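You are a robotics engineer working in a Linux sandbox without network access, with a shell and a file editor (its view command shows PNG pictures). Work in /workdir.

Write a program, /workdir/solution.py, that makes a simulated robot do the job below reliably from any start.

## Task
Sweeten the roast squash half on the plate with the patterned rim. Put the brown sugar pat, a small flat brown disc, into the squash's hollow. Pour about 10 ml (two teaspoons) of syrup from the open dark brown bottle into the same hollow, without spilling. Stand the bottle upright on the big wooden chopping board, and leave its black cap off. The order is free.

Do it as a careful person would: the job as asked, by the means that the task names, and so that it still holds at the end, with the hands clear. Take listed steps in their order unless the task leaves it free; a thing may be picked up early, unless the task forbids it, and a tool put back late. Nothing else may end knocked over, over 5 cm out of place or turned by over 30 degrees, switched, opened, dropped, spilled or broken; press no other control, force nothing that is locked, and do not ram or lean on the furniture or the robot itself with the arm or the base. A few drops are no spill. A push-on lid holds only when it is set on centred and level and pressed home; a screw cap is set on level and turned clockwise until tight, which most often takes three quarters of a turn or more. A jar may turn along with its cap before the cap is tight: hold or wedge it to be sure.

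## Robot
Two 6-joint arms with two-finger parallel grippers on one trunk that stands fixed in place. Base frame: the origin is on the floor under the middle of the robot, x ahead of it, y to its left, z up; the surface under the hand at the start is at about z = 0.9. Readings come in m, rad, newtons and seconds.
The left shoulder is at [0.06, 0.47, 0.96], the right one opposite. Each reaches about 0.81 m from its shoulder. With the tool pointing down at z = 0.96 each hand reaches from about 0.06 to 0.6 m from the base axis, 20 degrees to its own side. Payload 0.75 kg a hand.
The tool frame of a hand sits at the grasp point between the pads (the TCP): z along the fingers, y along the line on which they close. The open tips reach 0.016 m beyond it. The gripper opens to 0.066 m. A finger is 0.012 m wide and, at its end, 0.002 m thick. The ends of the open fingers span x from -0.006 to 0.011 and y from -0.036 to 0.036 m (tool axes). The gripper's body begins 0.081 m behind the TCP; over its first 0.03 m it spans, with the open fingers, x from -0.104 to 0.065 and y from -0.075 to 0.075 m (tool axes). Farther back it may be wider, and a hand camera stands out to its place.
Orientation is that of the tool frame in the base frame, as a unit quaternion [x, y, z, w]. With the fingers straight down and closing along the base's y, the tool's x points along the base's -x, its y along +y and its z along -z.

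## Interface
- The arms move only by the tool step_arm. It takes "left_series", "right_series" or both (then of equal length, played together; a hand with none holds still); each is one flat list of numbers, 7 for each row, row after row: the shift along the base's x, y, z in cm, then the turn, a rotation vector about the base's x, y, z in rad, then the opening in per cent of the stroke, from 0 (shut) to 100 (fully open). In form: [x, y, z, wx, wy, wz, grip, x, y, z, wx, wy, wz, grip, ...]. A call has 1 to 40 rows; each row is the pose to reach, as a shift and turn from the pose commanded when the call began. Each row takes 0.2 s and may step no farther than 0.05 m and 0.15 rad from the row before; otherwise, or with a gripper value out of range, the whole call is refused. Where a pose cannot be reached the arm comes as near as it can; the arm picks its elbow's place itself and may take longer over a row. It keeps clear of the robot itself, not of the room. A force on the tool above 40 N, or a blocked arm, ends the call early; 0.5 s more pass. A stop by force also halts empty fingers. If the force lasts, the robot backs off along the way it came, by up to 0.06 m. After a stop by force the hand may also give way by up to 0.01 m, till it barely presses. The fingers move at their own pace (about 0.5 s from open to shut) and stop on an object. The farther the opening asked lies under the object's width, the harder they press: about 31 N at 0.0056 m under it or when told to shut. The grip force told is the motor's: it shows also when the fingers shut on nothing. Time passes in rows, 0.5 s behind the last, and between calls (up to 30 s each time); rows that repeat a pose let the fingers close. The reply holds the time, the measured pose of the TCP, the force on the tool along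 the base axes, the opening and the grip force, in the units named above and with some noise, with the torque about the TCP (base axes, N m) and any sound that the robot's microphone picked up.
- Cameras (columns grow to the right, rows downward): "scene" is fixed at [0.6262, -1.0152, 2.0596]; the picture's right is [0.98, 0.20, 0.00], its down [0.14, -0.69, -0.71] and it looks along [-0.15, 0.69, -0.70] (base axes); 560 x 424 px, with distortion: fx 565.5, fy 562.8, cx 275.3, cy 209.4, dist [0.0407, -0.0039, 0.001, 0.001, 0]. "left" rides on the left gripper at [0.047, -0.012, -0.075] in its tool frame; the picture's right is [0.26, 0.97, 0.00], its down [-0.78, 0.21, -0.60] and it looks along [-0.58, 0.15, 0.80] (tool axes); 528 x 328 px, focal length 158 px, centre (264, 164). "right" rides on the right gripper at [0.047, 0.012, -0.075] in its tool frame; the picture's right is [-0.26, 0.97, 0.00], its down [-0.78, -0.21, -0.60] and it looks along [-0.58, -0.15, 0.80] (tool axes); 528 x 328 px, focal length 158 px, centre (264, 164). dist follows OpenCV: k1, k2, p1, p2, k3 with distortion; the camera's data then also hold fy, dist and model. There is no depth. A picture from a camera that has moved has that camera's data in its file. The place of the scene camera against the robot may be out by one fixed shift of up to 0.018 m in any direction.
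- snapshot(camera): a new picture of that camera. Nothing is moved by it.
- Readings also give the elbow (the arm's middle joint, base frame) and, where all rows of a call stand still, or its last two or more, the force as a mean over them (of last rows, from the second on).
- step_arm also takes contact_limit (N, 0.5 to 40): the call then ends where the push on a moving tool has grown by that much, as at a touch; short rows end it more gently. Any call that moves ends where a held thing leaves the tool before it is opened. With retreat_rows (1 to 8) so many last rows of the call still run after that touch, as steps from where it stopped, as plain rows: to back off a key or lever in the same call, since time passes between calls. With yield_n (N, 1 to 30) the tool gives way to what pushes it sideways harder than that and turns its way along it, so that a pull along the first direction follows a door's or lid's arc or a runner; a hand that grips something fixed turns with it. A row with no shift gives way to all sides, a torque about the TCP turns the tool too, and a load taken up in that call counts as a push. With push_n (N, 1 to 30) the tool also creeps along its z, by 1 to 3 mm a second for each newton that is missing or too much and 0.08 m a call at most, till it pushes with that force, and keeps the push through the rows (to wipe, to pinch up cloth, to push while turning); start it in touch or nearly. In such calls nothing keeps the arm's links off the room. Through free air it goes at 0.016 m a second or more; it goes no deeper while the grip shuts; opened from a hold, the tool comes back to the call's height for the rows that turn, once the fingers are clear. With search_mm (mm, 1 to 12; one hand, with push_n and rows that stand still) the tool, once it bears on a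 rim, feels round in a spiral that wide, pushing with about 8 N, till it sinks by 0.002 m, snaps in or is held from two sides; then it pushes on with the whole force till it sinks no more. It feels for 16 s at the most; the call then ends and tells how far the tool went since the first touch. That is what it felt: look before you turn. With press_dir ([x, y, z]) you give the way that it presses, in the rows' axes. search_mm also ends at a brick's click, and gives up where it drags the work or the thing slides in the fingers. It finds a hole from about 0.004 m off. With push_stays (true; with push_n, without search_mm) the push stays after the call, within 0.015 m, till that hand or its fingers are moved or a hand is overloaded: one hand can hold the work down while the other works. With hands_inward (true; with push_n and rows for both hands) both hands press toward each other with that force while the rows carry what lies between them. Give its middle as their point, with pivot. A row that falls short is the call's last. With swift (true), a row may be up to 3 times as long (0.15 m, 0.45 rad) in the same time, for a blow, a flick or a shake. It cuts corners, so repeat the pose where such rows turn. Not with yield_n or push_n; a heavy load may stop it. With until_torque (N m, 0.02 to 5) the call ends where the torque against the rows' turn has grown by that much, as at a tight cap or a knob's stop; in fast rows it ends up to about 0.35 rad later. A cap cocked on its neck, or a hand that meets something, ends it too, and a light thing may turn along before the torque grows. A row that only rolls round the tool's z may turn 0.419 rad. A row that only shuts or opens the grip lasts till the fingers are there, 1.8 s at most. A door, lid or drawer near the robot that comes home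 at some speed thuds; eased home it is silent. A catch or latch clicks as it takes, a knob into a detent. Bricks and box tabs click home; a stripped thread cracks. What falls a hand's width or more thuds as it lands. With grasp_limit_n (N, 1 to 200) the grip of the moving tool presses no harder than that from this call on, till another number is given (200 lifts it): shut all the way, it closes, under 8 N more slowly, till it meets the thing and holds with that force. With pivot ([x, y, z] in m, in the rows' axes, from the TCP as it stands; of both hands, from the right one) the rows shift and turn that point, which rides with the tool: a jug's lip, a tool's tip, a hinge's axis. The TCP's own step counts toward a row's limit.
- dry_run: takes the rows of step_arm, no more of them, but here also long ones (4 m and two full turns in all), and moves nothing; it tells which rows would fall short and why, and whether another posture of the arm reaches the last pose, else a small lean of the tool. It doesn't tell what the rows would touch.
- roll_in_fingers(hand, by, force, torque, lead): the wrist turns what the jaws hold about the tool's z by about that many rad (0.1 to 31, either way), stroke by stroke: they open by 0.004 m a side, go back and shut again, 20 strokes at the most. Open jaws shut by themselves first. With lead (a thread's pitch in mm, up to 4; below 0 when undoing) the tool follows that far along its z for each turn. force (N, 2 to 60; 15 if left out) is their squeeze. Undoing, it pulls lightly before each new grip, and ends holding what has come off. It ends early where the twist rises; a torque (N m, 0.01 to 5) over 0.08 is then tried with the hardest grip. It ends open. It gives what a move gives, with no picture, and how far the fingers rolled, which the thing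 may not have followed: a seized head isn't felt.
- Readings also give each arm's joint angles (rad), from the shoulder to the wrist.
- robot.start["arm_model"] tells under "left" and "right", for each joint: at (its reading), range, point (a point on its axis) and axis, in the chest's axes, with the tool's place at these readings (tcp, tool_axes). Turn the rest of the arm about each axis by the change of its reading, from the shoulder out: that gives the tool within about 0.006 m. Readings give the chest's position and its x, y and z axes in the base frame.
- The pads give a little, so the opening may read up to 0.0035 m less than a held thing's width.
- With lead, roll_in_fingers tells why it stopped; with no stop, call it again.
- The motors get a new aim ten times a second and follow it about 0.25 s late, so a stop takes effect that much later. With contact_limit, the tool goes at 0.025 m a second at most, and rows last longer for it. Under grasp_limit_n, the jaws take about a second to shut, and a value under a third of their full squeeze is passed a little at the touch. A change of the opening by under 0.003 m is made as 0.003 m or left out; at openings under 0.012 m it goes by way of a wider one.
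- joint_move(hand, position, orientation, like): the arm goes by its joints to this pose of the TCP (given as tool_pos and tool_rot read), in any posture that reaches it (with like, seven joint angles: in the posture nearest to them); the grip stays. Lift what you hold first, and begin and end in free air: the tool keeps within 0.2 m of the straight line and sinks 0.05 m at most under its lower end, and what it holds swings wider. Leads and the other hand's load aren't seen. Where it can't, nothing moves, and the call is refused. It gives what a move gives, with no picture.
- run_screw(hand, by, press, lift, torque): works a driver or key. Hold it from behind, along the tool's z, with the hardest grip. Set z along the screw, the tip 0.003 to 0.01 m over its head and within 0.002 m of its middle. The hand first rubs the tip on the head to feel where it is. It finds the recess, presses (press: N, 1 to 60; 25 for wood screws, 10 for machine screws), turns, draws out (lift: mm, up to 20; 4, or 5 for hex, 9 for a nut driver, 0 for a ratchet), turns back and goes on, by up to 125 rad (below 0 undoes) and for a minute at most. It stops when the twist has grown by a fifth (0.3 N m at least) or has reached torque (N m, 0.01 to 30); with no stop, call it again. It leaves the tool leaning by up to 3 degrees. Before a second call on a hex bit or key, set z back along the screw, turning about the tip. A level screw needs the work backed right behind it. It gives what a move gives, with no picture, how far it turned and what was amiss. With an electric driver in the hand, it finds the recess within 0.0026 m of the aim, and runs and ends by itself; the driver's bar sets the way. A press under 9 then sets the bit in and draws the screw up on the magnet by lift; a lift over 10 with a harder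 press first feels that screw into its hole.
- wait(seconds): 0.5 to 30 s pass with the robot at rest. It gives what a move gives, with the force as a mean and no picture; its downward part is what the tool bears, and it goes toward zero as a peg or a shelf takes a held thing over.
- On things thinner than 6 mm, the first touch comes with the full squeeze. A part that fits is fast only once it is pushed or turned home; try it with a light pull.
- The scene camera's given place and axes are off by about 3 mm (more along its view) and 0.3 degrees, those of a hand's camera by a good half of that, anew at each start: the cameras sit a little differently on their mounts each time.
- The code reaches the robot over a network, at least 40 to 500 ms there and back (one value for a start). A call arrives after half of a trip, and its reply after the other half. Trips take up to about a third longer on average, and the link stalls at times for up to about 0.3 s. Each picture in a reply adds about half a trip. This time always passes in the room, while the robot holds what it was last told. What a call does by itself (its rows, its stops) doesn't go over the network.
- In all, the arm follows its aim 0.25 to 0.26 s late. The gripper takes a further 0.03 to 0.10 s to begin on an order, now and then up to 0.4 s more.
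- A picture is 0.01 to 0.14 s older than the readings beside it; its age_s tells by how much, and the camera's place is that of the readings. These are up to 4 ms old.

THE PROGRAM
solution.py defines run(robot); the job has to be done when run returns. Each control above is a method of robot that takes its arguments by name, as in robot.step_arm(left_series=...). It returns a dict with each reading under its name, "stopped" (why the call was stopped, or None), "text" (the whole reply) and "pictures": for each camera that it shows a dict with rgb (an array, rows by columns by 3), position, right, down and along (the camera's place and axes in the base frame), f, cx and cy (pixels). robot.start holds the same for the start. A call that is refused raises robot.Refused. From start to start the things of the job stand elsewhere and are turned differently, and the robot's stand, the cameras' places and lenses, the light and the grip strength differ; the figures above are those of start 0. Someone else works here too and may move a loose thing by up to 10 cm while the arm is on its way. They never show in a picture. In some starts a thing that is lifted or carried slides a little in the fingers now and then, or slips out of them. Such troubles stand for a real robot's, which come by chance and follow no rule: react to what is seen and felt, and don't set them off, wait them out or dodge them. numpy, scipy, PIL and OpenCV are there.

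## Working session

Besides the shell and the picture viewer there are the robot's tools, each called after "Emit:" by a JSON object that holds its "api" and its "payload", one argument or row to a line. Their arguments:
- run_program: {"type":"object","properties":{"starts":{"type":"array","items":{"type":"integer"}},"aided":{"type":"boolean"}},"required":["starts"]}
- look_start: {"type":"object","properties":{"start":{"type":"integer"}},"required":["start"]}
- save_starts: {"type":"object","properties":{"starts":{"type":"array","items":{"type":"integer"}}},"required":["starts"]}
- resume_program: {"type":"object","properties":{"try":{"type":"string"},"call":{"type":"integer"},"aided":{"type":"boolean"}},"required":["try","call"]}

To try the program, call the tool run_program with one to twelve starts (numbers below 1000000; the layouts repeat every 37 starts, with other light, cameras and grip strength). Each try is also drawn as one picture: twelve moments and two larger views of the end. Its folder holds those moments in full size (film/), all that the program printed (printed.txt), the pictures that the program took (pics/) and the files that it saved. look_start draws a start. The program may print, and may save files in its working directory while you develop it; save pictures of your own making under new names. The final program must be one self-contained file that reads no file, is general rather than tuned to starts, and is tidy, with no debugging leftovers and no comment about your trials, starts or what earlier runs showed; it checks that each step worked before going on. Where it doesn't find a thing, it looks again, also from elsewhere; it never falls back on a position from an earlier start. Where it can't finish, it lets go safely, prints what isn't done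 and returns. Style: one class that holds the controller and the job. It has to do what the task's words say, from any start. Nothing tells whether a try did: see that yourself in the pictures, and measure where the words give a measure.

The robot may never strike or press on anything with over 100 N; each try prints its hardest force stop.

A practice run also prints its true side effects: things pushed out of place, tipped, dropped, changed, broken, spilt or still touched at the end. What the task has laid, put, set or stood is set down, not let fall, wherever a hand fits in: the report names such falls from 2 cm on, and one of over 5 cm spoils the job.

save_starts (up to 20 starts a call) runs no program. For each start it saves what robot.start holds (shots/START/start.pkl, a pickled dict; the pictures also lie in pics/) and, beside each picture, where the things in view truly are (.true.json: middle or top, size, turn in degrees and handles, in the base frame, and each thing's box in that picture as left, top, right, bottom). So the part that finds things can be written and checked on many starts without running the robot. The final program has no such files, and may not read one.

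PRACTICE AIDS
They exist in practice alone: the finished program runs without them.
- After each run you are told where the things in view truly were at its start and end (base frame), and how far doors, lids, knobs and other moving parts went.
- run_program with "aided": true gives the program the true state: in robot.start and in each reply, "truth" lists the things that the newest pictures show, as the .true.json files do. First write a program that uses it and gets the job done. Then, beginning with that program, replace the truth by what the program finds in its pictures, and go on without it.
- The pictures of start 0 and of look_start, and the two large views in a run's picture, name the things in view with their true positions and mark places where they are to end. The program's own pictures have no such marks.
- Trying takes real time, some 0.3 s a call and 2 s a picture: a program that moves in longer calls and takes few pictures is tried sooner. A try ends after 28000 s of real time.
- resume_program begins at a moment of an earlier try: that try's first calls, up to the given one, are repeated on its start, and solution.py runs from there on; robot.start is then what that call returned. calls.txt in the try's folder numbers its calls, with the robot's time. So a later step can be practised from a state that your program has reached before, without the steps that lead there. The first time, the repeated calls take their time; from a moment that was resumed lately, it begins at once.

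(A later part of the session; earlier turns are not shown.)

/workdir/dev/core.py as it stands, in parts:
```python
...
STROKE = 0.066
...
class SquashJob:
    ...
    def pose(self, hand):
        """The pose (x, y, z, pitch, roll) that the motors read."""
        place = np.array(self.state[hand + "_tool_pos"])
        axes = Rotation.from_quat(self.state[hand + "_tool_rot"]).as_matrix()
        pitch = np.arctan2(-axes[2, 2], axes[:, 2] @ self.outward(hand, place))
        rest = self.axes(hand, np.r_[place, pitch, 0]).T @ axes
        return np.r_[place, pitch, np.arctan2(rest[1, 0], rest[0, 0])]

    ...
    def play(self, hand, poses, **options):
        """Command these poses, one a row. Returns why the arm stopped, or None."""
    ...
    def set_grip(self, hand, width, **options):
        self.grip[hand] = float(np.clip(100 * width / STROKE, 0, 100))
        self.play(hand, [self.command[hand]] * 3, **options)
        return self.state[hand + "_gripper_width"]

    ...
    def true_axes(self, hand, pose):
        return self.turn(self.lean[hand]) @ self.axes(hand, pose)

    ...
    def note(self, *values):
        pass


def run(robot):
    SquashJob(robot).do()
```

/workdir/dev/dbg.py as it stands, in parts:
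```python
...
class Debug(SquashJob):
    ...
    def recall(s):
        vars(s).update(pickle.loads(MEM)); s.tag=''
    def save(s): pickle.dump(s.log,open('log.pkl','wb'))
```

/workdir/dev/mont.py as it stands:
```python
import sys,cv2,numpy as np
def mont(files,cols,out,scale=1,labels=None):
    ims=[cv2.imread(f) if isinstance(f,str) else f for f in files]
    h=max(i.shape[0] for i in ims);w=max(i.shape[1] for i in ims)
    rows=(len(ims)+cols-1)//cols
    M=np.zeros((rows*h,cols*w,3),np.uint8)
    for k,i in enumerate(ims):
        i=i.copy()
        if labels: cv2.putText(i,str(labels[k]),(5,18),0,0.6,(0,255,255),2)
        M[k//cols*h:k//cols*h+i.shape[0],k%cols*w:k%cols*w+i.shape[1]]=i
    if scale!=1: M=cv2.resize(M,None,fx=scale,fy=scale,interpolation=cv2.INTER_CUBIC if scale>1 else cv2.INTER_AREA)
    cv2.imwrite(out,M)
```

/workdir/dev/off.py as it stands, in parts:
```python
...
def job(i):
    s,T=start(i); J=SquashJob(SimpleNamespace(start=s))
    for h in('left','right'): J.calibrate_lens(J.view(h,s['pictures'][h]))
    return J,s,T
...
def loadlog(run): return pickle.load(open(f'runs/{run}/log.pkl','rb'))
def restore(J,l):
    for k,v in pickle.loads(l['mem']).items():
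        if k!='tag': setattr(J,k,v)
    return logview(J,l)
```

```bash
cd /workdir; sed -n 700,980p dev/core.py
```

```text
    # ------------------------------------------------------------------ the bottle

    def upright_pose(self, point, axis):
        """The left hand's pose at this point for which an axis (tool frame) truly stands upright."""
        pose = np.r_[point, np.arctan2(-axis[2], -axis[0]), 0]
        for _ in range(5):
            error = np.cross(self.true_axes("left", pose) @ axis, UP)
            out = self.outward("left", pose)
            pose[3] += error @ np.cross(UP, out)
            pose[4] += error @ out / np.cos(pose[3])
        return pose

    def standing_pose(self, foot):
        """The left hand's pose that holds the bottle upright with its foot at this point."""
        pose = self.upright_pose(foot, self.held.axis)
        return self.upright_pose(foot - self.true_axes("left", pose) @ self.held.foot, self.held.axis)

    def take_bottle(self):
        """Close in on the bottle step by step, looking anew before each, and shut the fingers on its label."""
        foot = self.seek("left", "bottle", self.find_bottle)
        stages = ((0.14, 0.12, 50), (0.08, 0.025, 30), (0.04, 0, 28), (0.014, 0, 28), (-0.004, 0, 28))  # back, up, pitch
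        stage = 0
        for _ in range(16):
            back, rise, pitch = stages[stage]
            back = min(back, np.linalg.norm((foot - SHOULDER["left"])[:2]) - 0.2)
            point = foot - back * self.outward("left", foot) + (GRASP_HEIGHT + rise) * UP
            axis = np.array([-np.cos(pitch * DEG), 0, -np.sin(pitch * DEG)])
            self.move("left", self.upright_pose(point, axis), 0.12 if stage < 2 else 0.04, within=0.002 if stage else 0.01)
            view = self.look("left")
            foot = self.find_bottle(view, foot, 0.12 if stage < 3 else 0.02)
            if foot is None:
                raise Unfinished("the bottle was lost from sight")
            miss = view.tcp + back * self.outward("left", foot) - foot - (GRASP_HEIGHT + rise) * UP
            aside = abs(miss @ view.tool[:, 1])
            self.note("bottle", stage, foot, miss, aside, self.lean["left"] / DEG)
            if np.linalg.norm(miss) > 0.035 and stage:
                stage = 0
            elif aside < (0.03, 0.012, 0.004, 0.004, 0.004)[stage]:
                stage += 1
            if stage == len(stages):
                break
        else:
            raise Unfinished("the hand did not come to rest at the bottle")
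        self.held = SimpleNamespace(foot=view.tool.T @ (foot - view.tcp) * [1, 0, 1], axis=view.tool.T @ UP)
        self.origin["left"] = foot
        self.set_grip("left", 0)
        if not self.holds("left"):
            raise Unfinished("the fingers missed the bottle")
        self.shift("left", 0, 0.05)
        self.check_bottle()

    def check_bottle(self):
        """See that the bottle is still in the hand, and how. Returns the view, with the bottle left out."""
        view = self.look("left")
        if not self.holds("left") or not self.find_held_bottle(view):
            raise Unfinished("the bottle slipped in the fingers")
        foot, axis = view.tcp + view.tool @ self.held.foot, view.tool @ self.held.axis
        self.hide(view, np.concatenate([self.circle_outline(view.eye, foot + height * axis, axis, radius, 16, 1)[0]
                                        for height, radius in BOTTLE_PROFILE]), 6)
        return view

    def stand_bottle(self, place):
        """Carry the bottle there upright, near the shoulder first and then straight outward, set it down and back off."""
        height = COUNTER + BOARD_TOP + 0.052
        for toward in (self.pose("left"), place):
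            foot = SHOULDER["left"] * [1, 1, 0] + 0.38 * self.outward("left", toward) + height * UP
            self.move("left", self.standing_pose(foot), 0.12, tries=0)
        self.check_bottle()
        self.move("left", self.standing_pose(np.r_[place[:2], height]), 0.1)
        self.check_bottle()
        self.move("left", self.standing_pose(place + 0.016 * UP), 0.04, tries=1)
        landed = self.touch_down("left", 0.034)
        self.note("landed", landed, self.pose("left") - self.standing_pose(place))
        if not landed:
            raise Unfinished("the bottle found nothing to stand on")
        place = place + (self.pose("left") - self.standing_pose(place))[:3]
        self.set_grip("left", STROKE)
        self.shift("left", 0.055, 0.02, 0.04)
        self.shift("left", 0.03, 0.03)
        foot = self.find_bottle(self.look("left"), place, 0.04)
        self.note("stands", foot, place)
        self.shift("left", 0.03, 0.12, 0.12)
        if foot is None:
            raise Unfinished("the bottle does not stand where it was put")

    def put_bottle_away(self):
        if not self.holds("left"):
            self.survey_board()
            self.take_bottle()
        self.park("right")
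        spot = self.board_spot(np.minimum(self.board.bare, self.map_board(self.look("scene")).bare + 0.02))
        if spot is None:
            spot = self.board_spot(self.board.bare)
        if spot is None:
            raise Unfinished("no free place was found on the board")
        self.stand_bottle(spot)

    def survey_board(self):
        """Map the board from near the left shoulder, where whatever is in the hand's way also hides the wood."""
        for aside in (0, -0.12, 0.12):
            self.move("left", PARK["left"] + [0, aside, 0, 0, 0], tries=0)
            self.board = self.map_board(self.look("left"))
            if self.board_spot(self.board.bare) is not None:
                break

    # ------------------------------------------------------------------ pouring

    @staticmethod
    def lip(foot, axis):
        """The lowest point of the mouth of a tilted bottle."""
        down = axis * axis[2] - UP
        return foot + BOTTLE_HEIGHT * axis + NECK * down / max(np.linalg.norm(down), 0.1)

    def pour_pose(self, target, tilt, pitch):
        """The left hand's pose with the bottle's lip over the target, as low as the hand and bottle may safely go."""
        pose = np.r_[target, pitch, tilt]
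        fingers = np.concatenate([(piece + [0, BOTTLE_RADIUS, 0]) * [1, side, 1] for piece in FINGER_PIECES for side in (-1, 1)])
        for _ in range(8):
            axes = self.true_axes("left", pose)
            foot, axis = axes @ self.held.foot, axes @ self.held.axis
            lowest = min((fingers @ axes[2]).min(), foot[2] - BOTTLE_RADIUS * np.sin(tilt), self.lip(foot, axis)[2] - 0.02)
            pose[:2] = (target - self.lip(foot, axis))[:2]
            pose[2] = target[2] - HOLLOW_FLOOR + SQUASH_TOP + 0.012 - lowest
            pose[4] += 1.2 * (tilt - np.arccos(axis[2]))
        return pose

    def pour_pitch(self, target, tilt):
        return self.steepest("left", self.pour_pose(target, tilt, 25 * DEG)[:3], 32 * DEG)

    def aim(self):
        """The hollow's place in the left arm's own readings, from what its camera sees of the plate past the bottle."""
        target, sightings = self.hollow, 0
        for tilt, rise in ((45, 0.06), (62, 0.04), (55, 0.08), (40, 0.1)):
            above = target + rise * UP
            self.move("left", self.pour_pose(above, tilt * DEG, self.pour_pitch(above, tilt * DEG)), 0.1, tries=1)
            plate = self.find_plate(self.check_bottle(), target + self.plate - self.hollow, 0.03, 18)
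            if plate is not None:
                target, sightings = plate + self.hollow - self.plate, sightings + 1
                self.note("aim", target - self.hollow, self.lean["left"] / DEG)
            if sightings == 2:
                break
        if not sightings:
            raise Unfinished("the bottle could not be aimed at the hollow")
        return target

    def poured(self, view):
        volume = self.pool_volume(view)
        if volume is None:
            raise Unfinished("the pool of syrup was lost from sight")
        if self.unsweetened is None:
            self.unsweetened = volume
        return volume - self.unsweetened

    def pour(self, target, tilt):
        """Tilt on from here in small, steady steps till the dose is all but there, then tilt back.

        Returns the greatest tilt."""
        pitch = self.pour_pitch(target, 88 * DEG)

        def lean_to(goal, rows):
            step = self.pour_pose(target, goal, pitch) - self.pour_pose(target, tilt, pitch)
            return self.play("left", [self.command["left"] + step * (row + 1) / rows for row in range(rows)])

        self.move("left", self.pour_pose(target, tilt, pitch), 0.05, 0.25, tries=1)
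        first = poured = self.poured(self.look("right"))
        gain = 0
        try:
            while poured + 1.1 * max(gain, 0) + 0.3 < DOSE:
                step = DEG * (0.5 if poured > first + 0.5 else np.interp(tilt / DEG, (74, 82), (2, 0.5)))
                if tilt > 115 * DEG:
                    raise Unfinished("the bottle is empty")
                stopped = lean_to(tilt + step, 1)
                tilt += step
                if stopped or not self.holds("left"):
                    raise Unfinished(stopped or "the bottle slipped out of the fingers")
                gain = self.poured(self.look("right")) - poured
                poured += gain
                self.note("pour", tilt / DEG, poured)
        finally:
            lean_to(tilt - 12 * DEG, 3)
        self.state = self.robot.wait(seconds=1.5)
        return tilt

    def right_bottle(self):
        """Turn the bottle upright, so that a last drop would still fall into the hollow."""
        pose = self.pose("left")
        axes = self.true_axes("left", pose)
        foot, axis = pose[:3] + axes @ self.held.foot, axes @ self.held.axis
        if np.arccos(axis[2]) > 50 * DEG:
            below = np.r_[self.lip(foot, axis)[:2], self.hollow[2] + 0.02]
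            self.move("left", self.pour_pose(below, 45 * DEG, self.pour_pitch(below, 45 * DEG)), 0.06, 0.4, tries=0)
        point = self.pose("left")[:3] - 0.1 * self.outward("left", pose)
        self.move("left", self.standing_pose(np.r_[point[:2], COUNTER + BOARD_TOP + 0.052]), 0.1, tries=0)

    def add_syrup(self):
        if not self.holds("left"):
            self.survey_board()
            self.take_bottle()
        if self.poured(self.watch_hollow()) > DOSE - 1.5:
            return
        target, tilt = self.aim(), 66 * DEG
        for _ in range(3):
            tilt = self.pour(target, tilt) - 3 * DEG
            poured = self.poured(self.look("right"))
            self.note("poured", poured)
            if poured > DOSE - 1.5:
                break
        self.park("right")
        self.right_bottle()
        if abs(poured - DOSE) > 3:
            print(f"The hollow got about {poured:.0f} ml of syrup instead of {DOSE:.0f} ml.")

    # ------------------------------------------------------------------ the job

    def park(self, hand):
        """Take a hand up and out of the way."""
        pose = self.pose(hand)
        if np.linalg.norm(pose[:3] - PARK[hand][:3]) > 0.03:
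            if pose[2] < 1.04:
                self.shift(hand, 0.04 if hand == "right" else 0.1, 0.04, 0.1)
                self.shift(hand, 0, max(1.1 - self.pose(hand)[2], 0) * (hand == "left"), 0.12)
            self.move(hand, PARK[hand], 0.2, 0.6, tries=0)

    def recover(self):
        """After a mishap: the bottle upright if it is held, empty hands open and out of the way."""
        for hand in ("right", "left"):
            if not self.holds(hand):
                self.set_grip(hand, STROKE if hand == "left" else max(self.state["right_gripper_width"], 0.03))
                self.park(hand)
                self.set_grip(hand, STROKE)
            elif hand == "left":
                self.right_bottle()
            else:
                self.shift(hand, 0, max(COUNTER + 0.09 - self.pose(hand)[2], 0))

    def put_pat_back(self):
        if self.holds("right"):
            self.move("right", self.origin["right"] + [0, 0, 0.06, 0, 0], 0.1)
            self.move("right", self.origin["right"] + [0, 0, 0.004, 0, 0], 0.04)
            self.set_grip("right", 0.042)
            self.recover()

    def finish(self):
        if self.holds("left"):
            self.stand_bottle(self.origin["left"])
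        for hand in SHOULDER:
            self.park(hand)

    def get_ready(self):
        for hand in SHOULDER:
            self.calibrate_lens(self.view(hand, self.robot.start["pictures"][hand]))
            self.swing(hand, PARK[hand])

    def attempt(self, step, failure, tries):
        """Do a step, anew after each mishap; say so if it stays undone."""
        troubles = (Unfinished, self.robot.Refused)
        for _ in range(tries):
            try:
                return step()
            except troubles as trouble:
                reason = trouble
                self.note("TROUBLE", step.__name__, [str(trouble)])
                with suppress(*troubles):
                    self.recover()
        print(f"Not done: {failure} ({reason}).")

    def do(self):
        self.attempt(self.get_ready, "the hands did not reach their starting places", 2)
        self.attempt(self.add_pat, "the sugar pat is not in the hollow", 5)
        self.attempt(self.put_pat_back, "the sugar pat is still in the hand", 2)
        self.attempt(self.add_syrup, "the syrup is not poured", 4)
        self.attempt(self.put_bottle_away, "the bottle does not stand on the board", 3)
        self.attempt(self.finish, "the hands are not clear", 2)

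    def note(self, *values):
        pass


def run(robot):
    SquashJob(robot).do()
```

```bash
cd /workdir; grep -v ' spot ' runs/015_start5/notes.txt | cut -c1-220; echo ------; cat runs/015_start5/printed.txt; cat dev/dbg.py dev/off.py dev/show.py dev/mk.py dev/full.py dev/ed.py
```

```text
[4.4 c4 p3] plate scene [ 0.4114 -0.0444  0.8976] 0.9083 218
[10.1 c6 p4] plate right [ 0.4139 -0.0554  0.8981] 0.9883 169
[10.1 c6 p4] hollow [ 0.4114 -0.0489  0.9239] 0.7708 37 0.0004 38 48
[15.0 c8 p5] pat 0 [ 0.4423 -0.3436  0.9   ] 0.007
[16.5 c10 p6] pat 1 [ 0.4442 -0.345   0.9   ] 0.0024
[17.8 c12 p7] pat 2 [ 0.4452 -0.346   0.9   ] 0.0014
[21.8 c14 p7] touch stopped in row 10 (right hand) 0.9236 0.9162 [-4.9, -0.4, -3.9]
[22.9 c15 p7] touch stopped in row 3 (right hand): 0.9162 0.9162 [0.7, 0.2, -2.3]
[23.8 c16 p7] down [-0.0016 -0.0026  0.0019  0.0173  0.0026] [-3.7, 0.1, -6.1]
[26.8 c17 p7] shut 0.0167 5.4
[34.7 c21 p8] plate right [ 0.4076 -0.0496  0.9009] 0.925 74
[34.7 c21 p8] hollow [ 0.4097 -0.0523  0.9248] 1.0 19 -0.0009 26 26
[34.7 c21 p8] lay [ 0.4097 -0.0523  0.9198] [-0.0016 -0.0034  0.0009]
[47.5 c29 p9] plate right [ 0.4116 -0.0507  0.8991] 0.9881 166
[47.5 c29 p9] hollow [ 0.4108 -0.0475  0.924 ] 0.875 42 0.0011 38 48
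[47.5 c29 p9] patspot 1.7838
[48.8 c31 p10] boardspot [0.68  0.318 0.938] 0.0856 0.1322 0.6384
[54.2 c35 p12] bottle 0 [0.4551 0.1819 0.8994] [0.0007 0.012  0.0012] 0.0101 [-4.6197  2.9499  0.    ]
[60.6 c41 p13] bottle 1 [0.4424 0.163  0.9048] [ 0.0097  0.0159 -0.0089] 0.0185 [-6.1044  2.1114  0.    ]
[64.1 c45 p14] bottle 1 [0.446  0.1647 0.9044] [-0.003  -0.0023  0.0005] 0.0037 [-5.956   2.0226  0.    ]
[68.5 c49 p15] bottle 2 [0.4424 0.1661 0.9022] [ 0.0035 -0.0021  0.0024] 0.0008 [-3.2969  3.7597  0.    ]
[70.2 c51 p16] bottle 3 [0.4422 0.1671 0.9025] [ 0.002  -0.0009 -0.0006] 0.0006 [-2.5244  4.0435  0.    ]
[71.8 c53 p17] bottle 4 [0.4419 0.1686 0.903 ] [ 0.0009 -0.0019 -0.0014] 0.0008 [-3.025   3.9298  0.    ]
[76.1 c56 p18] held 0.6901 49 [0.0468 0.0001 0.0173] [-0.8782 -0.0065 -0.4781]
[76.1 c57 p19] plate right [ 0.4106 -0.0484  0.8999] 0.9762 164
[76.1 c57 p19] hollow [ 0.411  -0.0482  0.924 ] 0.8333 40 0.0011 39 48
[82.4 c60 p20] held 0.7467 56 [0.0467 0.001  0.018 ] [-0.8776  0.0021 -0.4793]
[82.4 c60 p20] plate left [ 0.4011 -0.0592  0.8955] 0.9315 68
[82.4 c60 p20] aim [-0.0124 -0.0116 -0.0029] [-3.2391  4.8309  0.    ]
[86.7 c63 p21] held 0.7183 51 [0.0444 0.0028 0.0205] [-0.8506 -0.0263 -0.5251]
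[86.7 c63 p21] plate left [ 0.3962 -0.0594  0.9002] 0.9167 22
[86.7 c63 p21] aim [-0.0147 -0.0114  0.0005] [-3.3651  4.9802  0.    ]
[91.6 c68 p23] pour 68.0 -0.0611
[92.8 c70 p24] pour 70.0 -0.2164
[94.2 c72 p25] pour 72.0 -0.0654
[95.3 c74 p26] pour 74.0 -0.0635
[96.4 c76 p27] pour 76.0 -0.1154
[97.5 c78 p28] pour 77.625 -0.1037
[98.6 c80 p29] pour 78.9453 0.1369
[99.9 c82 p30] pour 80.0181 -0.0137
[101.0 c84 p31] pour 80.8897 -0.2045
[102.1 c86 p32] pour 81.5979 -0.1021
[103.2 c88 p33] pour 82.1733 -0.0813
[104.4 c90 p34] pour 82.6733 -0.2546
[105.5 c92 p35] pour 83.1733 -0.0804
[106.6 c94 p36] pour 83.6733 -0.0522
[107.8 c96 p37] pour 84.1733 0.0479
[108.9 c98 p38] pour 84.6733 -0.0356
[110.2 c100 p39] pour 85.1733 0.0869
[111.3 c102 p40] pour 85.6733 -0.088
[112.4 c104 p41] pour 86.1733 -0.0625
[113.5 c106 p42] pour 86.6733 -0.0996
[114.7 c108 p43] pour 87.1733 0.4139
[115.8 c110 p44] pour 87.6733 1.4364
[117.0 c112 p45] pour 88.1733 2.1628
[118.2 c114 p46] pour 88.6733 3.7085
[119.3 c116 p47] pour 89.1733 5.6519
[120.5 c118 p48] pour 89.6733 7.5507
[121.6 c120 p49] pour 90.1733 9.7173
[125.4 c123 p50] poured 11.8834
[138.2 c129 p51] boardspot [0.684 0.318 0.938] 0.0848 0.1317 0.6422
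[144.7 c132 p52] held 0.7183 51 [0.0443 0.0001 0.0206] [-0.8534 -0.0049 -0.5212]
[153.4 c138 p53] held 0.726 53 [0.0473 0.0011 0.0166] [-0.8861 -0.0119 -0.4633]
[158.3 c141 p53] touch stopped in row 3 (left hand):  1.0134 1.0115 [-6.6, 1.7, -2.3]
[159.7 c142 p53] touch stopped in row 4 (left hand):  1.0115 1.0114 [1.4, -0.2, 1.9]
[159.7 c142 p53] landed True [-0.0025  0.0008  0.0238 -0.0164 -0.0004]
[165.4 c146 p54] stands None [0.6815 0.3188 0.9618]
[168.5 c147 p54] TROUBLE put_bottle_away ['the bottle does not stand where it was put']
[176.8 c154 p55] boardspot [0.532 0.638 0.938] 0.072 0.104 0.501
[181.7 c157 p57] bottle 0 [0.717  0.3119 0.912 ] [-0.0416  0.0588 -0.0132] 0.0481 [-2.9542  1.8716  0.    ]
[183.9 c159 p58] bottle 0 [0.69   0.3239 0.9353] [ 0.0289 -0.0117 -0.0232] 0.0012 [-5.8695  2.2142  0.    ]
[187.1 c162 p59] bottle 1 [0.6879 0.3098 0.9408] [ 0.0018  0.0104 -0.0056] 0.0105 [-6.8316  0.6056  0.    ]
[190.7 c165 p60] bottle 2 [0.6866 0.3121 0.9405] [ 0.0014 -0.0028 -0.0009] 0.0022 [-6.1788  0.5899  0.    ]
[192.5 c167 p61] bottle 3 [0.6866 0.3134 0.94  ] [-0.0003 -0.0027 -0.0013] 0.0027 [-5.9862  1.2275  0.    ]
[195.9 c171 p62] bottle 4 [0.6867 0.3148 0.94  ] [ 0.0019 -0.0024 -0.    ] 0.0017 [-6.0931  1.9812  0.    ]
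[200.2 c174 p63] held 0.75 54 [0.046  0.0007 0.0193] [-0.8637 -0.0057 -0.504 ]
[200.2 c175 p64] boardspot [0.632 0.638 0.938] 0.0504 0.08 0.5962
[200.2 c175 p64] boardspot [0.532 0.638 0.938] 0.072 0.104 0.501
[208.9 c178 p65] held 0.6714 47 [0.0459 0.0003 0.0194] [-0.862  -0.0088 -0.5068]
[214.2 c182 p66] held 0.6338 45 [0.0483 0.0009 0.0166] [-0.8879 -0.0273 -0.4591]
[222.0 c185 p66] touch stopped in row 15 (left hand): 1.0066 0.9963 [-0.2, -1.4, -1.0]
[223.7 c186 p66] touch stopped in row 5 (left hand):  0.9963 0.9959 [-0.2, -1.3, -1.5]
[223.7 c186 p66] landed True [ 0.0012 -0.0006  0.0074 -0.0093 -0.0061]
[229.4 c190 p67] stands [0.5421 0.6382 0.9403] [0.5332 0.6374 0.9454]
------


import pickle, sys
np.set_printoptions(suppress=True, precision=4, linewidth=220)
class Counted:
    def __init__(s, robot): s._r=robot; s.calls=0; s.start=robot.start; s.Refused=robot.Refused; s.t=0; s.truth=None
    def __getattr__(s, n):
        f=getattr(s._r,n)
        def g(**k):
            s.calls+=1; r=f(**k); s.t=r.get('t',s.t); s.truth=r.get('truth'); return r
        return g
class Debug(SquashJob):
    MUTE=('spot',)
    def __init__(s, robot):
        s.log=[]; s.tag=''; s.notes=open('notes.txt','w')
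        super().__init__(Counted(robot))
    def note(s,*v):
        print(f"[{s.robot.t:.1f} c{s.robot.calls} p{len(s.log)-1}]",*[round(float(x),4) if isinstance(x,(float,np.floating)) else x[:30] if isinstance(x,str) else x for x in v],file=s.notes,flush=True)
    def truth(s,n):
        for t in s.robot.truth or s.state.get('truth') or []:
            if t['name']==n: return t
    def view(s,name,picture):
        f=sys._getframe(2 if sys._getframe(1).f_code.co_name=='look' else 1).f_code.co_name
        s.log.append(dict(tag=f"{len(s.log)}{s.tag or f}",cam=name,pic=picture,call=s.robot.calls,t=s.robot.t,last={k:v for k,v in s.state.items() if k not in('pictures','text','arm_model')},truth=s.robot.truth or s.state.get('truth'),
            mem=pickle.dumps({k:v for k,v in vars(s).items() if k not in('robot','state','log','notes') and not hasattr(v,'rgb') and not callable(v)})))
        return super().view(name,picture)
    def recall(s):
        vars(s).update(pickle.loads(MEM)); s.tag=''
    def save(s): pickle.dump(s.log,open('log.pkl','wb'))
import sys,pickle,json,os,time; sys.path.insert(0,'dev')
from types import SimpleNamespace
import numpy as np, cv2
from mont import mont
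from vis import draw
import core
from core import *
np.set_printoptions(suppress=True,linewidth=200)
def start(i):
    s=pickle.load(open(f'shots/{i}/start.pkl','rb')); T={}
    for c in ['scene','left','right']:
        for t in json.load(open(f'shots/{i}/pics/000_{c}.true.json'))['things']: T[t['name']]=t
    return s,T
def job(i):
    s,T=start(i); J=SquashJob(SimpleNamespace(start=s))
    for h in('left','right'): J.calibrate_lens(J.view(h,s['pictures'][h]))
    return J,s,T
def foot(t): return np.r_[t['centre'][:2],t['foot_top_z'][0]]
def logview(J,l):
    J.state=l['last']; return J.view(l['cam'],l['pic'])
def crop(im,uv,k,w=200):
    c=((uv.max(0)+uv.min(0))/2*k).astype(int); p=cv2.copyMakeBorder(im,w,w,w,w,0); c=np.clip(c,0,[im.shape[1],im.shape[0]]); return p[c[1]:c[1]+2*w,c[0]:c[0]+2*w]
def pr(*a): print('    ',*[x if isinstance(x,str) else np.round(x,4) for x in a])
def tr(l,name):
    for t in l['truth'] or []:
        if t['name']==name: return t
def loadlog(run): return pickle.load(open(f'runs/{run}/log.pkl','rb'))
def restore(J,l):
    for k,v in pickle.loads(l['mem']).items():
        if k!='tag': setattr(J,k,v)
    return logview(J,l)
import sys; sys.path.insert(0,'dev')
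from mont import *
import pickle,glob
# usage: show.py cols scale RUN:ids RUN:ids ...
ims=[];lab=[]
for a in sys.argv[3:]:
    r,_,ids=a.partition(':'); L=pickle.load(open(glob.glob(f'runs/{r}*')[0]+'/log.pkl','rb')) if not glob.glob(f'runs/{r}') else pickle.load(open(f'runs/{r}/log.pkl','rb'))
    sel=[]
    for t in (ids.split(',') if ids else [f'0-{len(L)-1}']):
        if t[0].isdigit():
            lo,_,hi=t.partition('-'); sel+=list(range(int(lo),int(hi or lo)+1))
        else: sel+=[i for i,l in enumerate(L) if t in l['tag']]
    for i in sel:
        if i<len(L): ims.append(np.ascontiguousarray(L[i]['pic']['rgb'][:,:,::-1])); lab.append(r.split('start')[-1]+':'+L[i]['tag'])
h=min(i.shape[0] for i in ims)
ims=[i if i.shape[0]==h else cv2.resize(i,None,fx=h/i.shape[0],fy=h/i.shape[0],interpolation=cv2.INTER_AREA) for i in ims]
mont(ims,int(sys.argv[1]),'dev/m0.png',scale=float(sys.argv[2]),labels=lab)
import sys,pickle
src=open('dev/core.py').read().split('\ndef run(robot)')[0]+open('dev/dbg.py').read()
if len(sys.argv)>2:
    l=pickle.load(open(f'runs/{sys.argv[2]}/log.pkl','rb'))[int(sys.argv[3])]; src+=f"\nMEM={l['mem']!r}\n"; print('call',l.get('call'),l['tag'])
src+=open(f'dev/{sys.argv[1]}.py').read(); compile(src,'s','exec'); open('solution.py','w').write(src)
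def run(robot):
    e=Debug(robot)
    try: e.do()
    finally: e.save()
import re
def sub_method(name,new,path='dev/core.py'):
    """Replace method `name` (with decorators) by `new`."""
    s=open(path).read()
    m=re.search(r'(    @\w+\n)?    def '+name+r'\(.*?(?=\n\n    (?:def |@|# ---)|\n\n\n|\Z)',s,re.S)
    assert m,name
    new=new.strip('\n')
    s=s[:m.start()]+new+s[m.end():] if new else s[:m.start()]+s[m.end()+2:]
    open(path,'w').write(s)
def add_after(name,new,path='dev/core.py'):
    s=open(path).read()
    m=re.search(r'(    @\w+\n)?    def '+name+r'\(.*?(?=\n\n    (?:def |@|# ---)|\n\n\n|\Z)',s,re.S)
    assert m,name
    open(path,'w').write(s[:m.end()]+'\n\n'+new.strip('\n')+s[m.end():])
def rep(a,b,path='dev/core.py'):
    s=open(path).read(); assert s.count(a)==1,(s.count(a),a); open(path,'w').write(s.replace(a,b))
```

```bash
cd /workdir; python3 dev/show.py 3 1 015_start0:52-55 015_start5:51-54,65 && ls runs/015_start0 runs/015_start0/film; cat runs/015_start0/calls.txt | sed -n 128,150p | cut -c1-200
```

```text
runs/015_start0:
calls.txt
film
film.png
log.pkl
notes.txt
pics
printed.txt
solution.py

runs/015_start0/film:
00_0s.png
01_10s.png
02_27s.png
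03_43s.png
04_59s.png
05_80s.png
06_104s.png
07_124s.png
08_145s.png
09_169s.png
10_197s.png
11_223s.png
128 123.7 s step_arm
129 126.9 s step_arm
130 129.9 s step_arm
131 130.0 s snapshot
132 133.2 s step_arm
133 137.6 s step_arm
134 137.7 s snapshot
135 143.3 s step_arm
136 144.1 s step_arm
137 144.9 s step_arm
138 145.6 s step_arm
139 146.4 s step_arm
140 146.5 s snapshot
141 149.6 s step_arm
142 150.4 s step_arm
143 152.2 s step_arm
144 153.8 s step_arm
145 156.3 s step_arm
146 158.1 s step_arm
147 158.2 s snapshot
148 160.9 s step_arm
149 162.1 s step_arm
150 163.3 s step_arm
```

View /workdir/dev/m0.png

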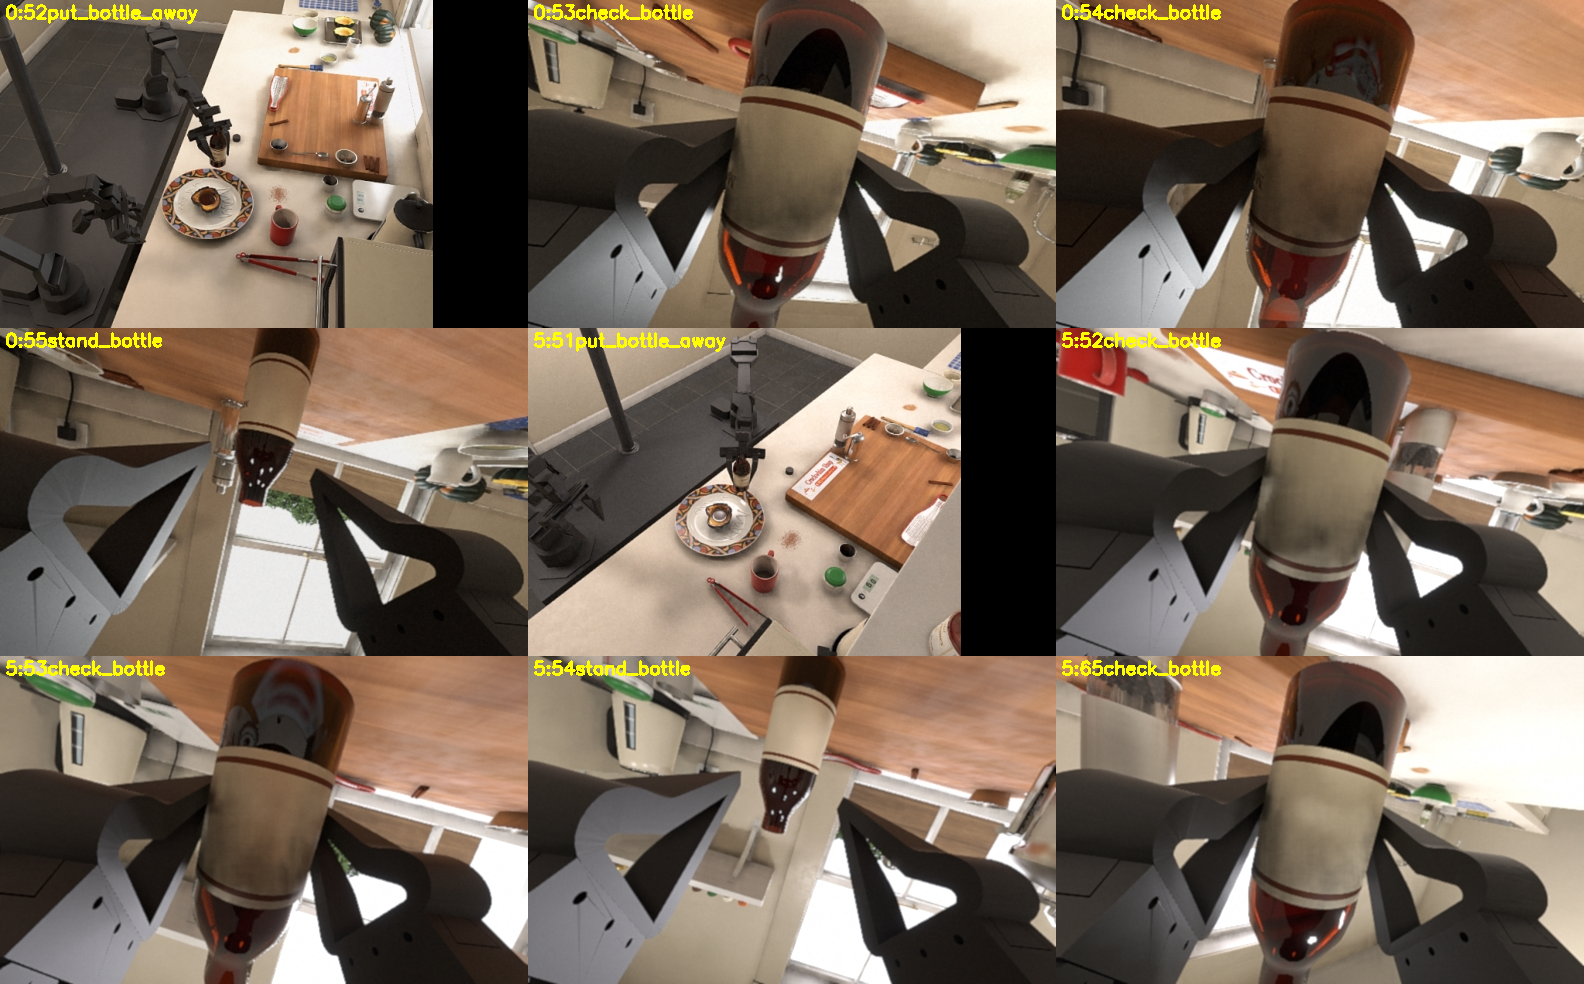

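```bash
cd /workdir; cat > dev/q1.py <<'E'
from off import *
for run,ids in(('015_start0',[18,19,21,22,53,54,55]),('015_start5',[17,18,20,21,52,53,54,62,63,65,66,67])):
    L=loadlog(run); J,s,T=job(int(run.split('start')[1]))
    for i in ids:
        l=L[i]; v=restore(J,l); t=None
        for x in l['truth'] or []:
            if 'bottle' in x['name'] and 'cap' not in x['name']: t=x
        p=J.pose('left'); 
        if J.held is not None:
            f=p[:3]+J.true_axes('left',p)@J.held.foot
        else: f=np.zeros(3)
        print(run,l['tag'],np.round(p,4),'cmd',np.round(J.command['left']-p,4),'foot',np.round(f,4),t and (t['name'],t['centre'],t['foot_top_z']),l['last']['left_force'])
E
python3 dev/q1.py
```

```text
015_start0 18take_bottle [0.4339 0.1139 0.95   0.4733 0.0354] cmd [ 0.0021 -0.0029  0.0106 -0.0338 -0.0038] foot [0. 0. 0.] ('maple syrup bottle', [0.435, 0.129, 0.975], [0.9, 1.05]) [-9.0, 9.0, 3.5]
015_start0 19check_bottle [0.4347 0.1135 0.9737 0.5208 0.034 ] cmd [ 0.0013 -0.0025  0.0369 -0.0813 -0.0023] foot [0.4291 0.1191 0.9249] ('maple syrup bottle', [0.435, 0.129, 0.999], [0.923, 1.075]) [3.2, -0.2, -14.4]
015_start0 21check_bottle [ 0.4834 -0.071   1.0789  0.5366  0.9642] cmd [-0.0034 -0.0001  0.0178 -0.0394 -0.0037] foot [ 0.5152 -0.0527  1.0468] ('maple syrup bottle', [0.471, -0.064, 1.099], [1.027, 1.171]) [3.3, -2.3, 4.2]
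015_start0 22check_bottle [ 0.4952 -0.0742  1.0362  0.5601  1.3221] cmd [ 0.0006 -0.0002  0.021  -0.0373 -0.0018] foot [ 0.5358 -0.0525  1.0164] ('maple syrup bottle', [0.479, -0.067, 1.052], [0.99, 1.115]) [-15.2, 17.8, -6.0]
015_start0 53check_bottle [0.4407 0.4701 1.0439 0.4508 0.0101] cmd [ 0.0033  0.0026  0.0129 -0.0429  0.0016] foot [0.4343 0.4702 0.9942] ('maple syrup bottle', [0.43, 0.476, 1.067], [0.991, 1.144]) [-13.1, -0.8, -3.7]
015_start0 54check_bottle [0.7228 0.4708 1.0318 0.4392 0.0083] cmd [-0.0054 -0.0003  0.0423 -0.0833 -0.0012] foot [0.7129 0.47   0.9818] ('maple syrup bottle', [0.712, 0.483, 1.055], [0.978, 1.132]) [20.6, -0.7, -3.8]
015_start0 55stand_bottle [0.6374 0.4689 1.0571 0.4743 0.0389] cmd [-0.0056  0.0013  0.008  -0.0144 -0.0018] foot [0.6303 0.4685 1.0079] ('maple syrup bottle', [0.706, 0.482, 1.013], [0.938, 1.088]) [17.5, -0.3, -2.2]
015_start5 17take_bottle [0.4458 0.1649 0.9519 0.4651 0.095 ] cmd [ 0.0012 -0.0024  0.0094 -0.0327 -0.0071] foot [0. 0. 0.] ('maple syrup bottle', [0.455, 0.193, 0.975], [0.9, 1.05]) [-11.0, 6.4, 2.9]
015_start5 18check_bottle [0.4473 0.1643 0.9774 0.5061 0.0859] cmd [-0.0003 -0.0018  0.0339 -0.0737  0.0021] foot [0.441  0.1691 0.9291] ('maple syrup bottle', [0.454, 0.19, 1.001], [0.925, 1.077]) [1.3, 0.8, -15.3]
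015_start5 20check_bottle [ 0.485  -0.019   1.0826  0.529   1.011 ] cmd [-0.0032  0.0001  0.0132 -0.0242  0.0027] foot [0.5144 0.0035 1.0491] ('maple syrup bottle', [0.479, -0.004, 1.101], [1.019, 1.182]) [2.0, -1.1, 3.1]
015_start5 21check_bottle [ 0.4883 -0.0356  1.039   0.5619  1.4037] cmd [-0.0028 -0.0013  0.0202 -0.0409  0.0068] foot [ 0.5296 -0.0156  1.019 ] ('maple syrup bottle', [0.48, -0.02, 1.055], [0.985, 1.124]) [-14.5, 19.9, -7.6]
015_start5 52check_bottle [0.428  0.3807 1.0405 0.4789 0.0593] cmd [ 0.0033  0.0004  0.0128 -0.0377  0.0019] foot [0.423  0.3836 0.9919] ('maple syrup bottle', [0.422, 0.396, 1.062], [0.986, 1.139]) [-12.0, 3.1, -4.5]
015_start5 53check_bottle [0.6902 0.3164 1.0326 0.4904 0.0815] cmd [-0.0064  0.0016  0.0412 -0.0752 -0.0051] foot [0.6843 0.3178 0.9841] ('maple syrup bottle', [0.687, 0.341, 1.056], [0.979, 1.132]) [20.4, -4.2, -6.1]
015_start5 54stand_bottle [0.6122 0.3339 1.0538 0.4036 0.0739] cmd [-0.0064  0.0028  0.0076 -0.0073 -0.0001] foot [0.6058 0.3362 1.0041] ('maple syrup bottle', [0.689, 0.338, 1.013], [0.938, 1.088]) [17.8, -4.6, -2.0]
015_start5 62take_bottle [0.6921 0.3116 0.9902 0.4957 0.1167] cmd [-0.0009  0.0044 -0.0057  0.0119  0.0057] foot [0.6852 0.3147 0.9406] ('maple syrup bottle', [0.69, 0.338, 1.013], [0.938, 1.088]) [5.1, -0.3, 5.0]
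015_start5 63check_bottle [0.6917 0.3135 1.0016 0.5556 0.123 ] cmd [-0.0005  0.0025  0.0329 -0.048  -0.0005] foot [0.6826 0.316  0.9521] ('maple syrup bottle', [0.689, 0.337, 1.026], [0.95, 1.102]) [-0.8, -0.2, -12.7]
015_start5 65check_bottle [0.4177 0.5985 1.0467 0.4464 0.0937] cmd [ 0.0015  0.0038 -0.0088  0.0098 -0.0008] foot [0.4121 0.5972 0.9971] ('maple syrup bottle', [0.406, 0.608, 1.066], [0.989, 1.144]) [-5.7, -2.1, 0.1]
015_start5 66check_bottle [0.5394 0.6402 1.0362 0.4741 0.0931] cmd [ 0.0013  0.0005  0.0012 -0.0117 -0.0001] foot [0.5328 0.638  0.9868] ('maple syrup bottle', [0.526, 0.654, 1.056], [0.98, 1.133]) [-9.9, -2.8, -6.6]
015_start5 67stand_bottle [0.464  0.6139 1.0426 0.4114 0.0719] cmd [-0.0039 -0.0022  0.0033 -0.0101 -0.009 ] foot [0.4569 0.6113 0.9921] ('maple syrup bottle', [0.531, 0.662, 1.013], [0.938, 1.088]) [14.9, 3.9, -1.5]
```

```bash
cd /workdir; cat > dev/q2.py <<'E'
from off import *
L=loadlog('015_start5'); prev={}
for l in L:
    for x in l['truth'] or []:
        c=np.array(x['centre']); n=x['name']
        if n in prev and np.linalg.norm(c-prev[n])>0.002 and 'bottle' not in n: print(l['tag'],l['call'],n,prev[n],c,x.get('turn_deg'))
        if n not in prev and ('mill' in n): print('first',x)
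        prev[n]=c
E
python3 dev/q2.py
```

```text
Traceback (most recent call last):
  File "/workdir/dev/q2.py", line 5, in <module>
    c=np.array(x['centre']); n=x['name']
               ~^^^^^^^^^^
KeyError: 'centre'
```

```bash
cd /workdir; cat > dev/x1.py <<'E'
def run(robot):
    e=Debug(robot); e.recall()
    try:
        hand='left'
        def foot():
            p=e.pose(hand); return p[:3]+e.true_axes(hand,p)@e.held.foot
        for i in range(24):
            e.play(hand,[e.command[hand]-[0,0,0.002*k,0,0] for k in (1,2)])
            r=e.robot.snapshot(camera='left'); t=[x for x in r['truth'] if x['name']=='maple syrup bottle']
            e.note('step',e.command[hand][2],e.pose(hand),foot(),t and t[0]['foot_top_z'],e.state['left_force'])
        e.set_grip('left',STROKE)
        r=e.robot.snapshot(camera='left'); t=[x for x in r['truth'] if x['name']=='maple syrup bottle']
        e.note('open',e.command[hand][2],e.pose(hand),foot(),t and t[0]['foot_top_z'],e.state['left_force'])
    finally: e.save()
E
python3 dev/mk.py x1 015_start0 54
```

```text
call 140 54check_bottle
```

```bash
cd /workdir; sed -i "s/        c=np.array(x\['centre'\]); n=x\['name'\]/        if 'centre' not in x: continue\n        c=np.array(x['centre']); n=x['name']/" dev/q2.py; python3 dev/q2.py
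```

```text
first {'name': 'pepper mill plunger', 'centre': [0.542, 0.493, 1.13], 'handles': [[0.542, 0.493, 1.143]], 'moves': 'slides', 'axis': [0.0, 0.0, -1.0], 'now': -0.0, 'shut_open': [0.0, 0.016]}
first {'name': 'pepper mill barrel', 'centre': [0.542, 0.493, 1.064], 'size': [0.055, 0.055, 0.111], 'yaw': 91.0, 'tilt': 0, 'foot_top_z': [1.009, 1.12]}
first {'name': 'mill crank', 'centre': [0.587, 0.463, 1.061], 'handles': [[0.573, 0.435, 1.07]], 'moves': 'turns', 'axis': [0.0, 0.0, -1.0], 'pivot': [0.602, 0.495, 1.056], 'now': 0.0, 'shut_open': [0.0, 360.0]}
first {'name': 'steel pepper mill', 'centre': [0.542, 0.493, 0.982], 'size': [0.049, 0.049, 0.088], 'yaw': 91.0, 'tilt': 0, 'foot_top_z': [0.938, 1.026]}
first {'name': 'mill hatch', 'centre': [0.607, 0.471, 1.016], 'handles': [[0.608, 0.468, 1.031]], 'moves': 'turns', 'axis': [0.97, 0.22, 0.0], 'pivot': [0.607, 0.473, 0.995], 'now': 0.0, 'shut_open': [0.0, 40.0]}
first {'name': 'chrome crank mill', 'centre': [0.602, 0.495, 0.995], 'size': [0.051, 0.051, 0.115], 'yaw': 13.0, 'tilt': 0, 'foot_top_z': [0.938, 1.053]}
1get_ready 1 cinnamon stick [0.543 0.741 0.942] [0.562 0.738 0.942] None
2seek 3 cinnamon stick [0.562 0.738 0.942] [0.543 0.741 0.942] None
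8lay_pat 21 brown sugar pat [ 0.446 -0.347  0.905] [ 0.412 -0.042  0.967] None
9watch_hollow 29 brown sugar pat [ 0.412 -0.042  0.967] [ 0.412 -0.046  0.923] None
52check_bottle 132 cinnamon stick [0.543 0.741 0.942] [0.562 0.738 0.942] None
52check_bottle 132 cinnamon stick [0.562 0.738 0.942] [0.581 0.736 0.942] None
53check_bottle 138 mill crank [0.587 0.463 1.061] [0.631 0.447 1.06 ] None
53check_bottle 138 mill hatch [0.607 0.471 1.016] [0.624 0.464 1.016] None
53check_bottle 138 sign card [0.566 0.338 0.938] [0.566 0.329 0.938] None
53check_bottle 138 chrome crank mill [0.602 0.495 0.995] [0.601 0.476 0.998] None
53check_bottle 138 cinnamon stick [0.581 0.736 0.942] [0.909 0.582 0.942] None
54stand_bottle 146 mill crank [0.631 0.447 1.06 ] [0.618 0.455 1.062] None
54stand_bottle 146 mill hatch [0.624 0.464 1.016] [0.614 0.468 1.017] None
54stand_bottle 146 chrome crank mill [0.601 0.476 0.998] [0.593 0.479 0.996] None
54stand_bottle 146 cinnamon stick [0.909 0.582 0.942] [0.581 0.736 0.942] None
55survey_board 154 cinnamon stick [0.581 0.736 0.942] [0.543 0.741 0.942] None
55survey_board 154 cinnamon stick [0.543 0.741 0.942] [0.562 0.738 0.942] None
55survey_board 154 cinnamon stick [0.562 0.738 0.942] [0.581 0.736 0.942] None
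56seek 155 cinnamon stick [0.581 0.736 0.942] [0.543 0.741 0.942] None
56seek 155 cinnamon stick [0.543 0.741 0.942] [0.562 0.738 0.942] None
56seek 155 cinnamon stick [0.562 0.738 0.942] [0.581 0.736 0.942] None
57take_bottle 157 pepper mill barrel [0.542 0.493 1.064] [0.546 0.496 1.065] None
57take_bottle 157 pepper mill plunger [0.542 0.493 1.13 ] [0.549 0.498 1.131] None
57take_bottle 157 cinnamon stick [0.581 0.736 0.942] [0.562 0.738 0.942] None
57take_bottle 157 cinnamon stick [0.562 0.738 0.942] [0.543 0.741 0.942] None
58take_bottle 159 pepper mill barrel [0.546 0.496 1.065] [0.542 0.493 1.064] None
58take_bottle 159 pepper mill plunger [0.549 0.498 1.131] [0.542 0.493 1.13 ] None
58take_bottle 159 cinnamon stick [0.543 0.741 0.942] [0.581 0.736 0.942] None
58take_bottle 159 cinnamon stick [0.581 0.736 0.942] [0.562 0.738 0.942] None
59take_bottle 162 cinnamon stick [0.562 0.738 0.942] [0.909 0.582 0.942] None
59take_bottle 162 cinnamon stick [0.909 0.582 0.942] [0.581 0.736 0.942] None
60take_bottle 165 cinnamon stick [0.581 0.736 0.942] [0.909 0.582 0.942] None
65check_bottle 178 cinnamon stick [0.909 0.582 0.942] [0.543 0.741 0.942] None
65check_bottle 178 cinnamon stick [0.543 0.741 0.942] [0.562 0.738 0.942] None
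65check_bottle 178 cinnamon stick [0.562 0.738 0.942] [0.581 0.736 0.942] None
65check_bottle 178 whole nutmeg [0.642 0.74  0.949] [0.666 0.74  0.949] None
66check_bottle 182 cinnamon stick [0.581 0.736 0.942] [0.543 0.741 0.942] None
66check_bottle 182 cinnamon stick [0.543 0.741 0.942] [0.562 0.738 0.942] None
66check_bottle 182 cinnamon stick [0.562 0.738 0.942] [0.581 0.736 0.942] None
66check_bottle 182 whole nutmeg [0.666 0.74  0.949] [0.642 0.74  0.949] None
66check_bottle 182 whole nutmeg [0.642 0.74  0.949] [0.666 0.74  0.949] None
67stand_bottle 190 cinnamon stick [0.581 0.736 0.942] [0.543 0.741 0.942] None
67stand_bottle 190 cinnamon stick [0.543 0.741 0.942] [0.562 0.738 0.942] None
67stand_bottle 190 cinnamon stick [0.562 0.738 0.942] [0.581 0.736 0.942] None
67stand_bottle 190 whole nutmeg [0.666 0.74  0.949] [0.642 0.74  0.949] None
67stand_bottle 190 whole nutmeg [0.642 0.74  0.949] [0.666 0.74  0.949] None
```

Emit:
{"api": "resume_program", "payload": {
  "try": "015_start0",
  "call": 140,
  "aided": true
}}

```text
start 0: the program ran to its end; ended at 175 s after 50 calls; force stops 0; side effects: none; picture: runs/016_start0/film.png
truly, at the start (base frame, m): brown sugar pat middle [0.281, -0.401, 0.905], turned -172.0 degrees; squash top [0.41, -0.1, 0.919], turned -90.0 degrees; maple syrup bottle middle [0.435, 0.129, 0.975], turned -25.0 degrees; roast squash half middle [0.406, -0.107, 0.927], turned -90.0 degrees; butcher block board middle [0.774, 0.433, 0.919], turned -90.0 degrees; patterned plate middle [0.41, -0.1, 0.913], turned -90.0 degrees; syrup bottle cap middle [0.45, 0.25, 0.909], turned -90.0 degrees; steel vanilla cup middle [0.615, 0.182, 0.953], turned -90.0 degrees; mug middle [0.66, -0.16, 0.947],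 turned 110.0 degrees
truly, at the end (base frame, m): squash top [0.41, -0.1, 0.919], turned -90.0 degrees; maple syrup bottle middle [0.713, 0.481, 1.013], turned 21.0 degrees; roast squash half middle [0.406, -0.107, 0.927], turned -90.0 degrees; butcher block board middle [0.774, 0.433, 0.919], turned -90.0 degrees; spice grater middle [0.576, 0.525, 0.947], turned -93.0 degrees; cinnamon stick middle [0.603, 0.337, 0.942], turned -148.0 degrees; chrome crank mill middle [0.911, 0.419, 0.995], turned -168.0 degrees; mill crank middle [0.927, 0.45, 1.061], turned to 0.0 degrees (shut 0.0, open 360.0); sign card middle [0.95, 0.575, 0.938], turned -91.0 degrees; steel pepper mill middle [0.971, 0.42, 0.982], turned -90.0 degrees; pepper mill barrel middle [0.971, 0.42, 1.064], turned -90.0 degrees; pepper mill plunger middle [0.971, 0.42, 1.13], slid to -0.0 (shut 0.0, open 0.016); tasting spoon middle [0.73, 0.178, 0.945], turned 3.0 degrees; steel vanilla cup middle [0.615, 0.182, 0.953], turned -90.0 degrees; whole nutmeg middle [0.843, 0.175, 0.949], turned -82.0 degrees; nutmeg dish middle [0.855, 0.175, 0.949], turned -90.0 degrees
truly, parts that move: top baking cabinet drawer slides from 0 (shut) to 475 (open) mm: 0 at the start, 0 to 0 on the way, 0 at the end; second baking cabinet drawer slides from 0 (shut) to 475 (open) mm: 0 at the start, 0 to 0 on the way, 0 at the end; dial turns from 0 (shut) to 355 (open) degrees: 0 at the start, 0 to 0 on the way, 0 at the end; kitchen scale tare button slides from 0 (shut) to 2 (open) mm: -0 at the start, -0 to -0 on the way, -0 at the end; mill crank turns from 0 (shut) to 360 (open) degrees: 0 at the start, 0 to 0 on the way, 0 at the end; pepper mill plunger slides from 0 (shut) to 16 (open) mm: -0 at the start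, -0 to -0 on the way, -0 at the end
```

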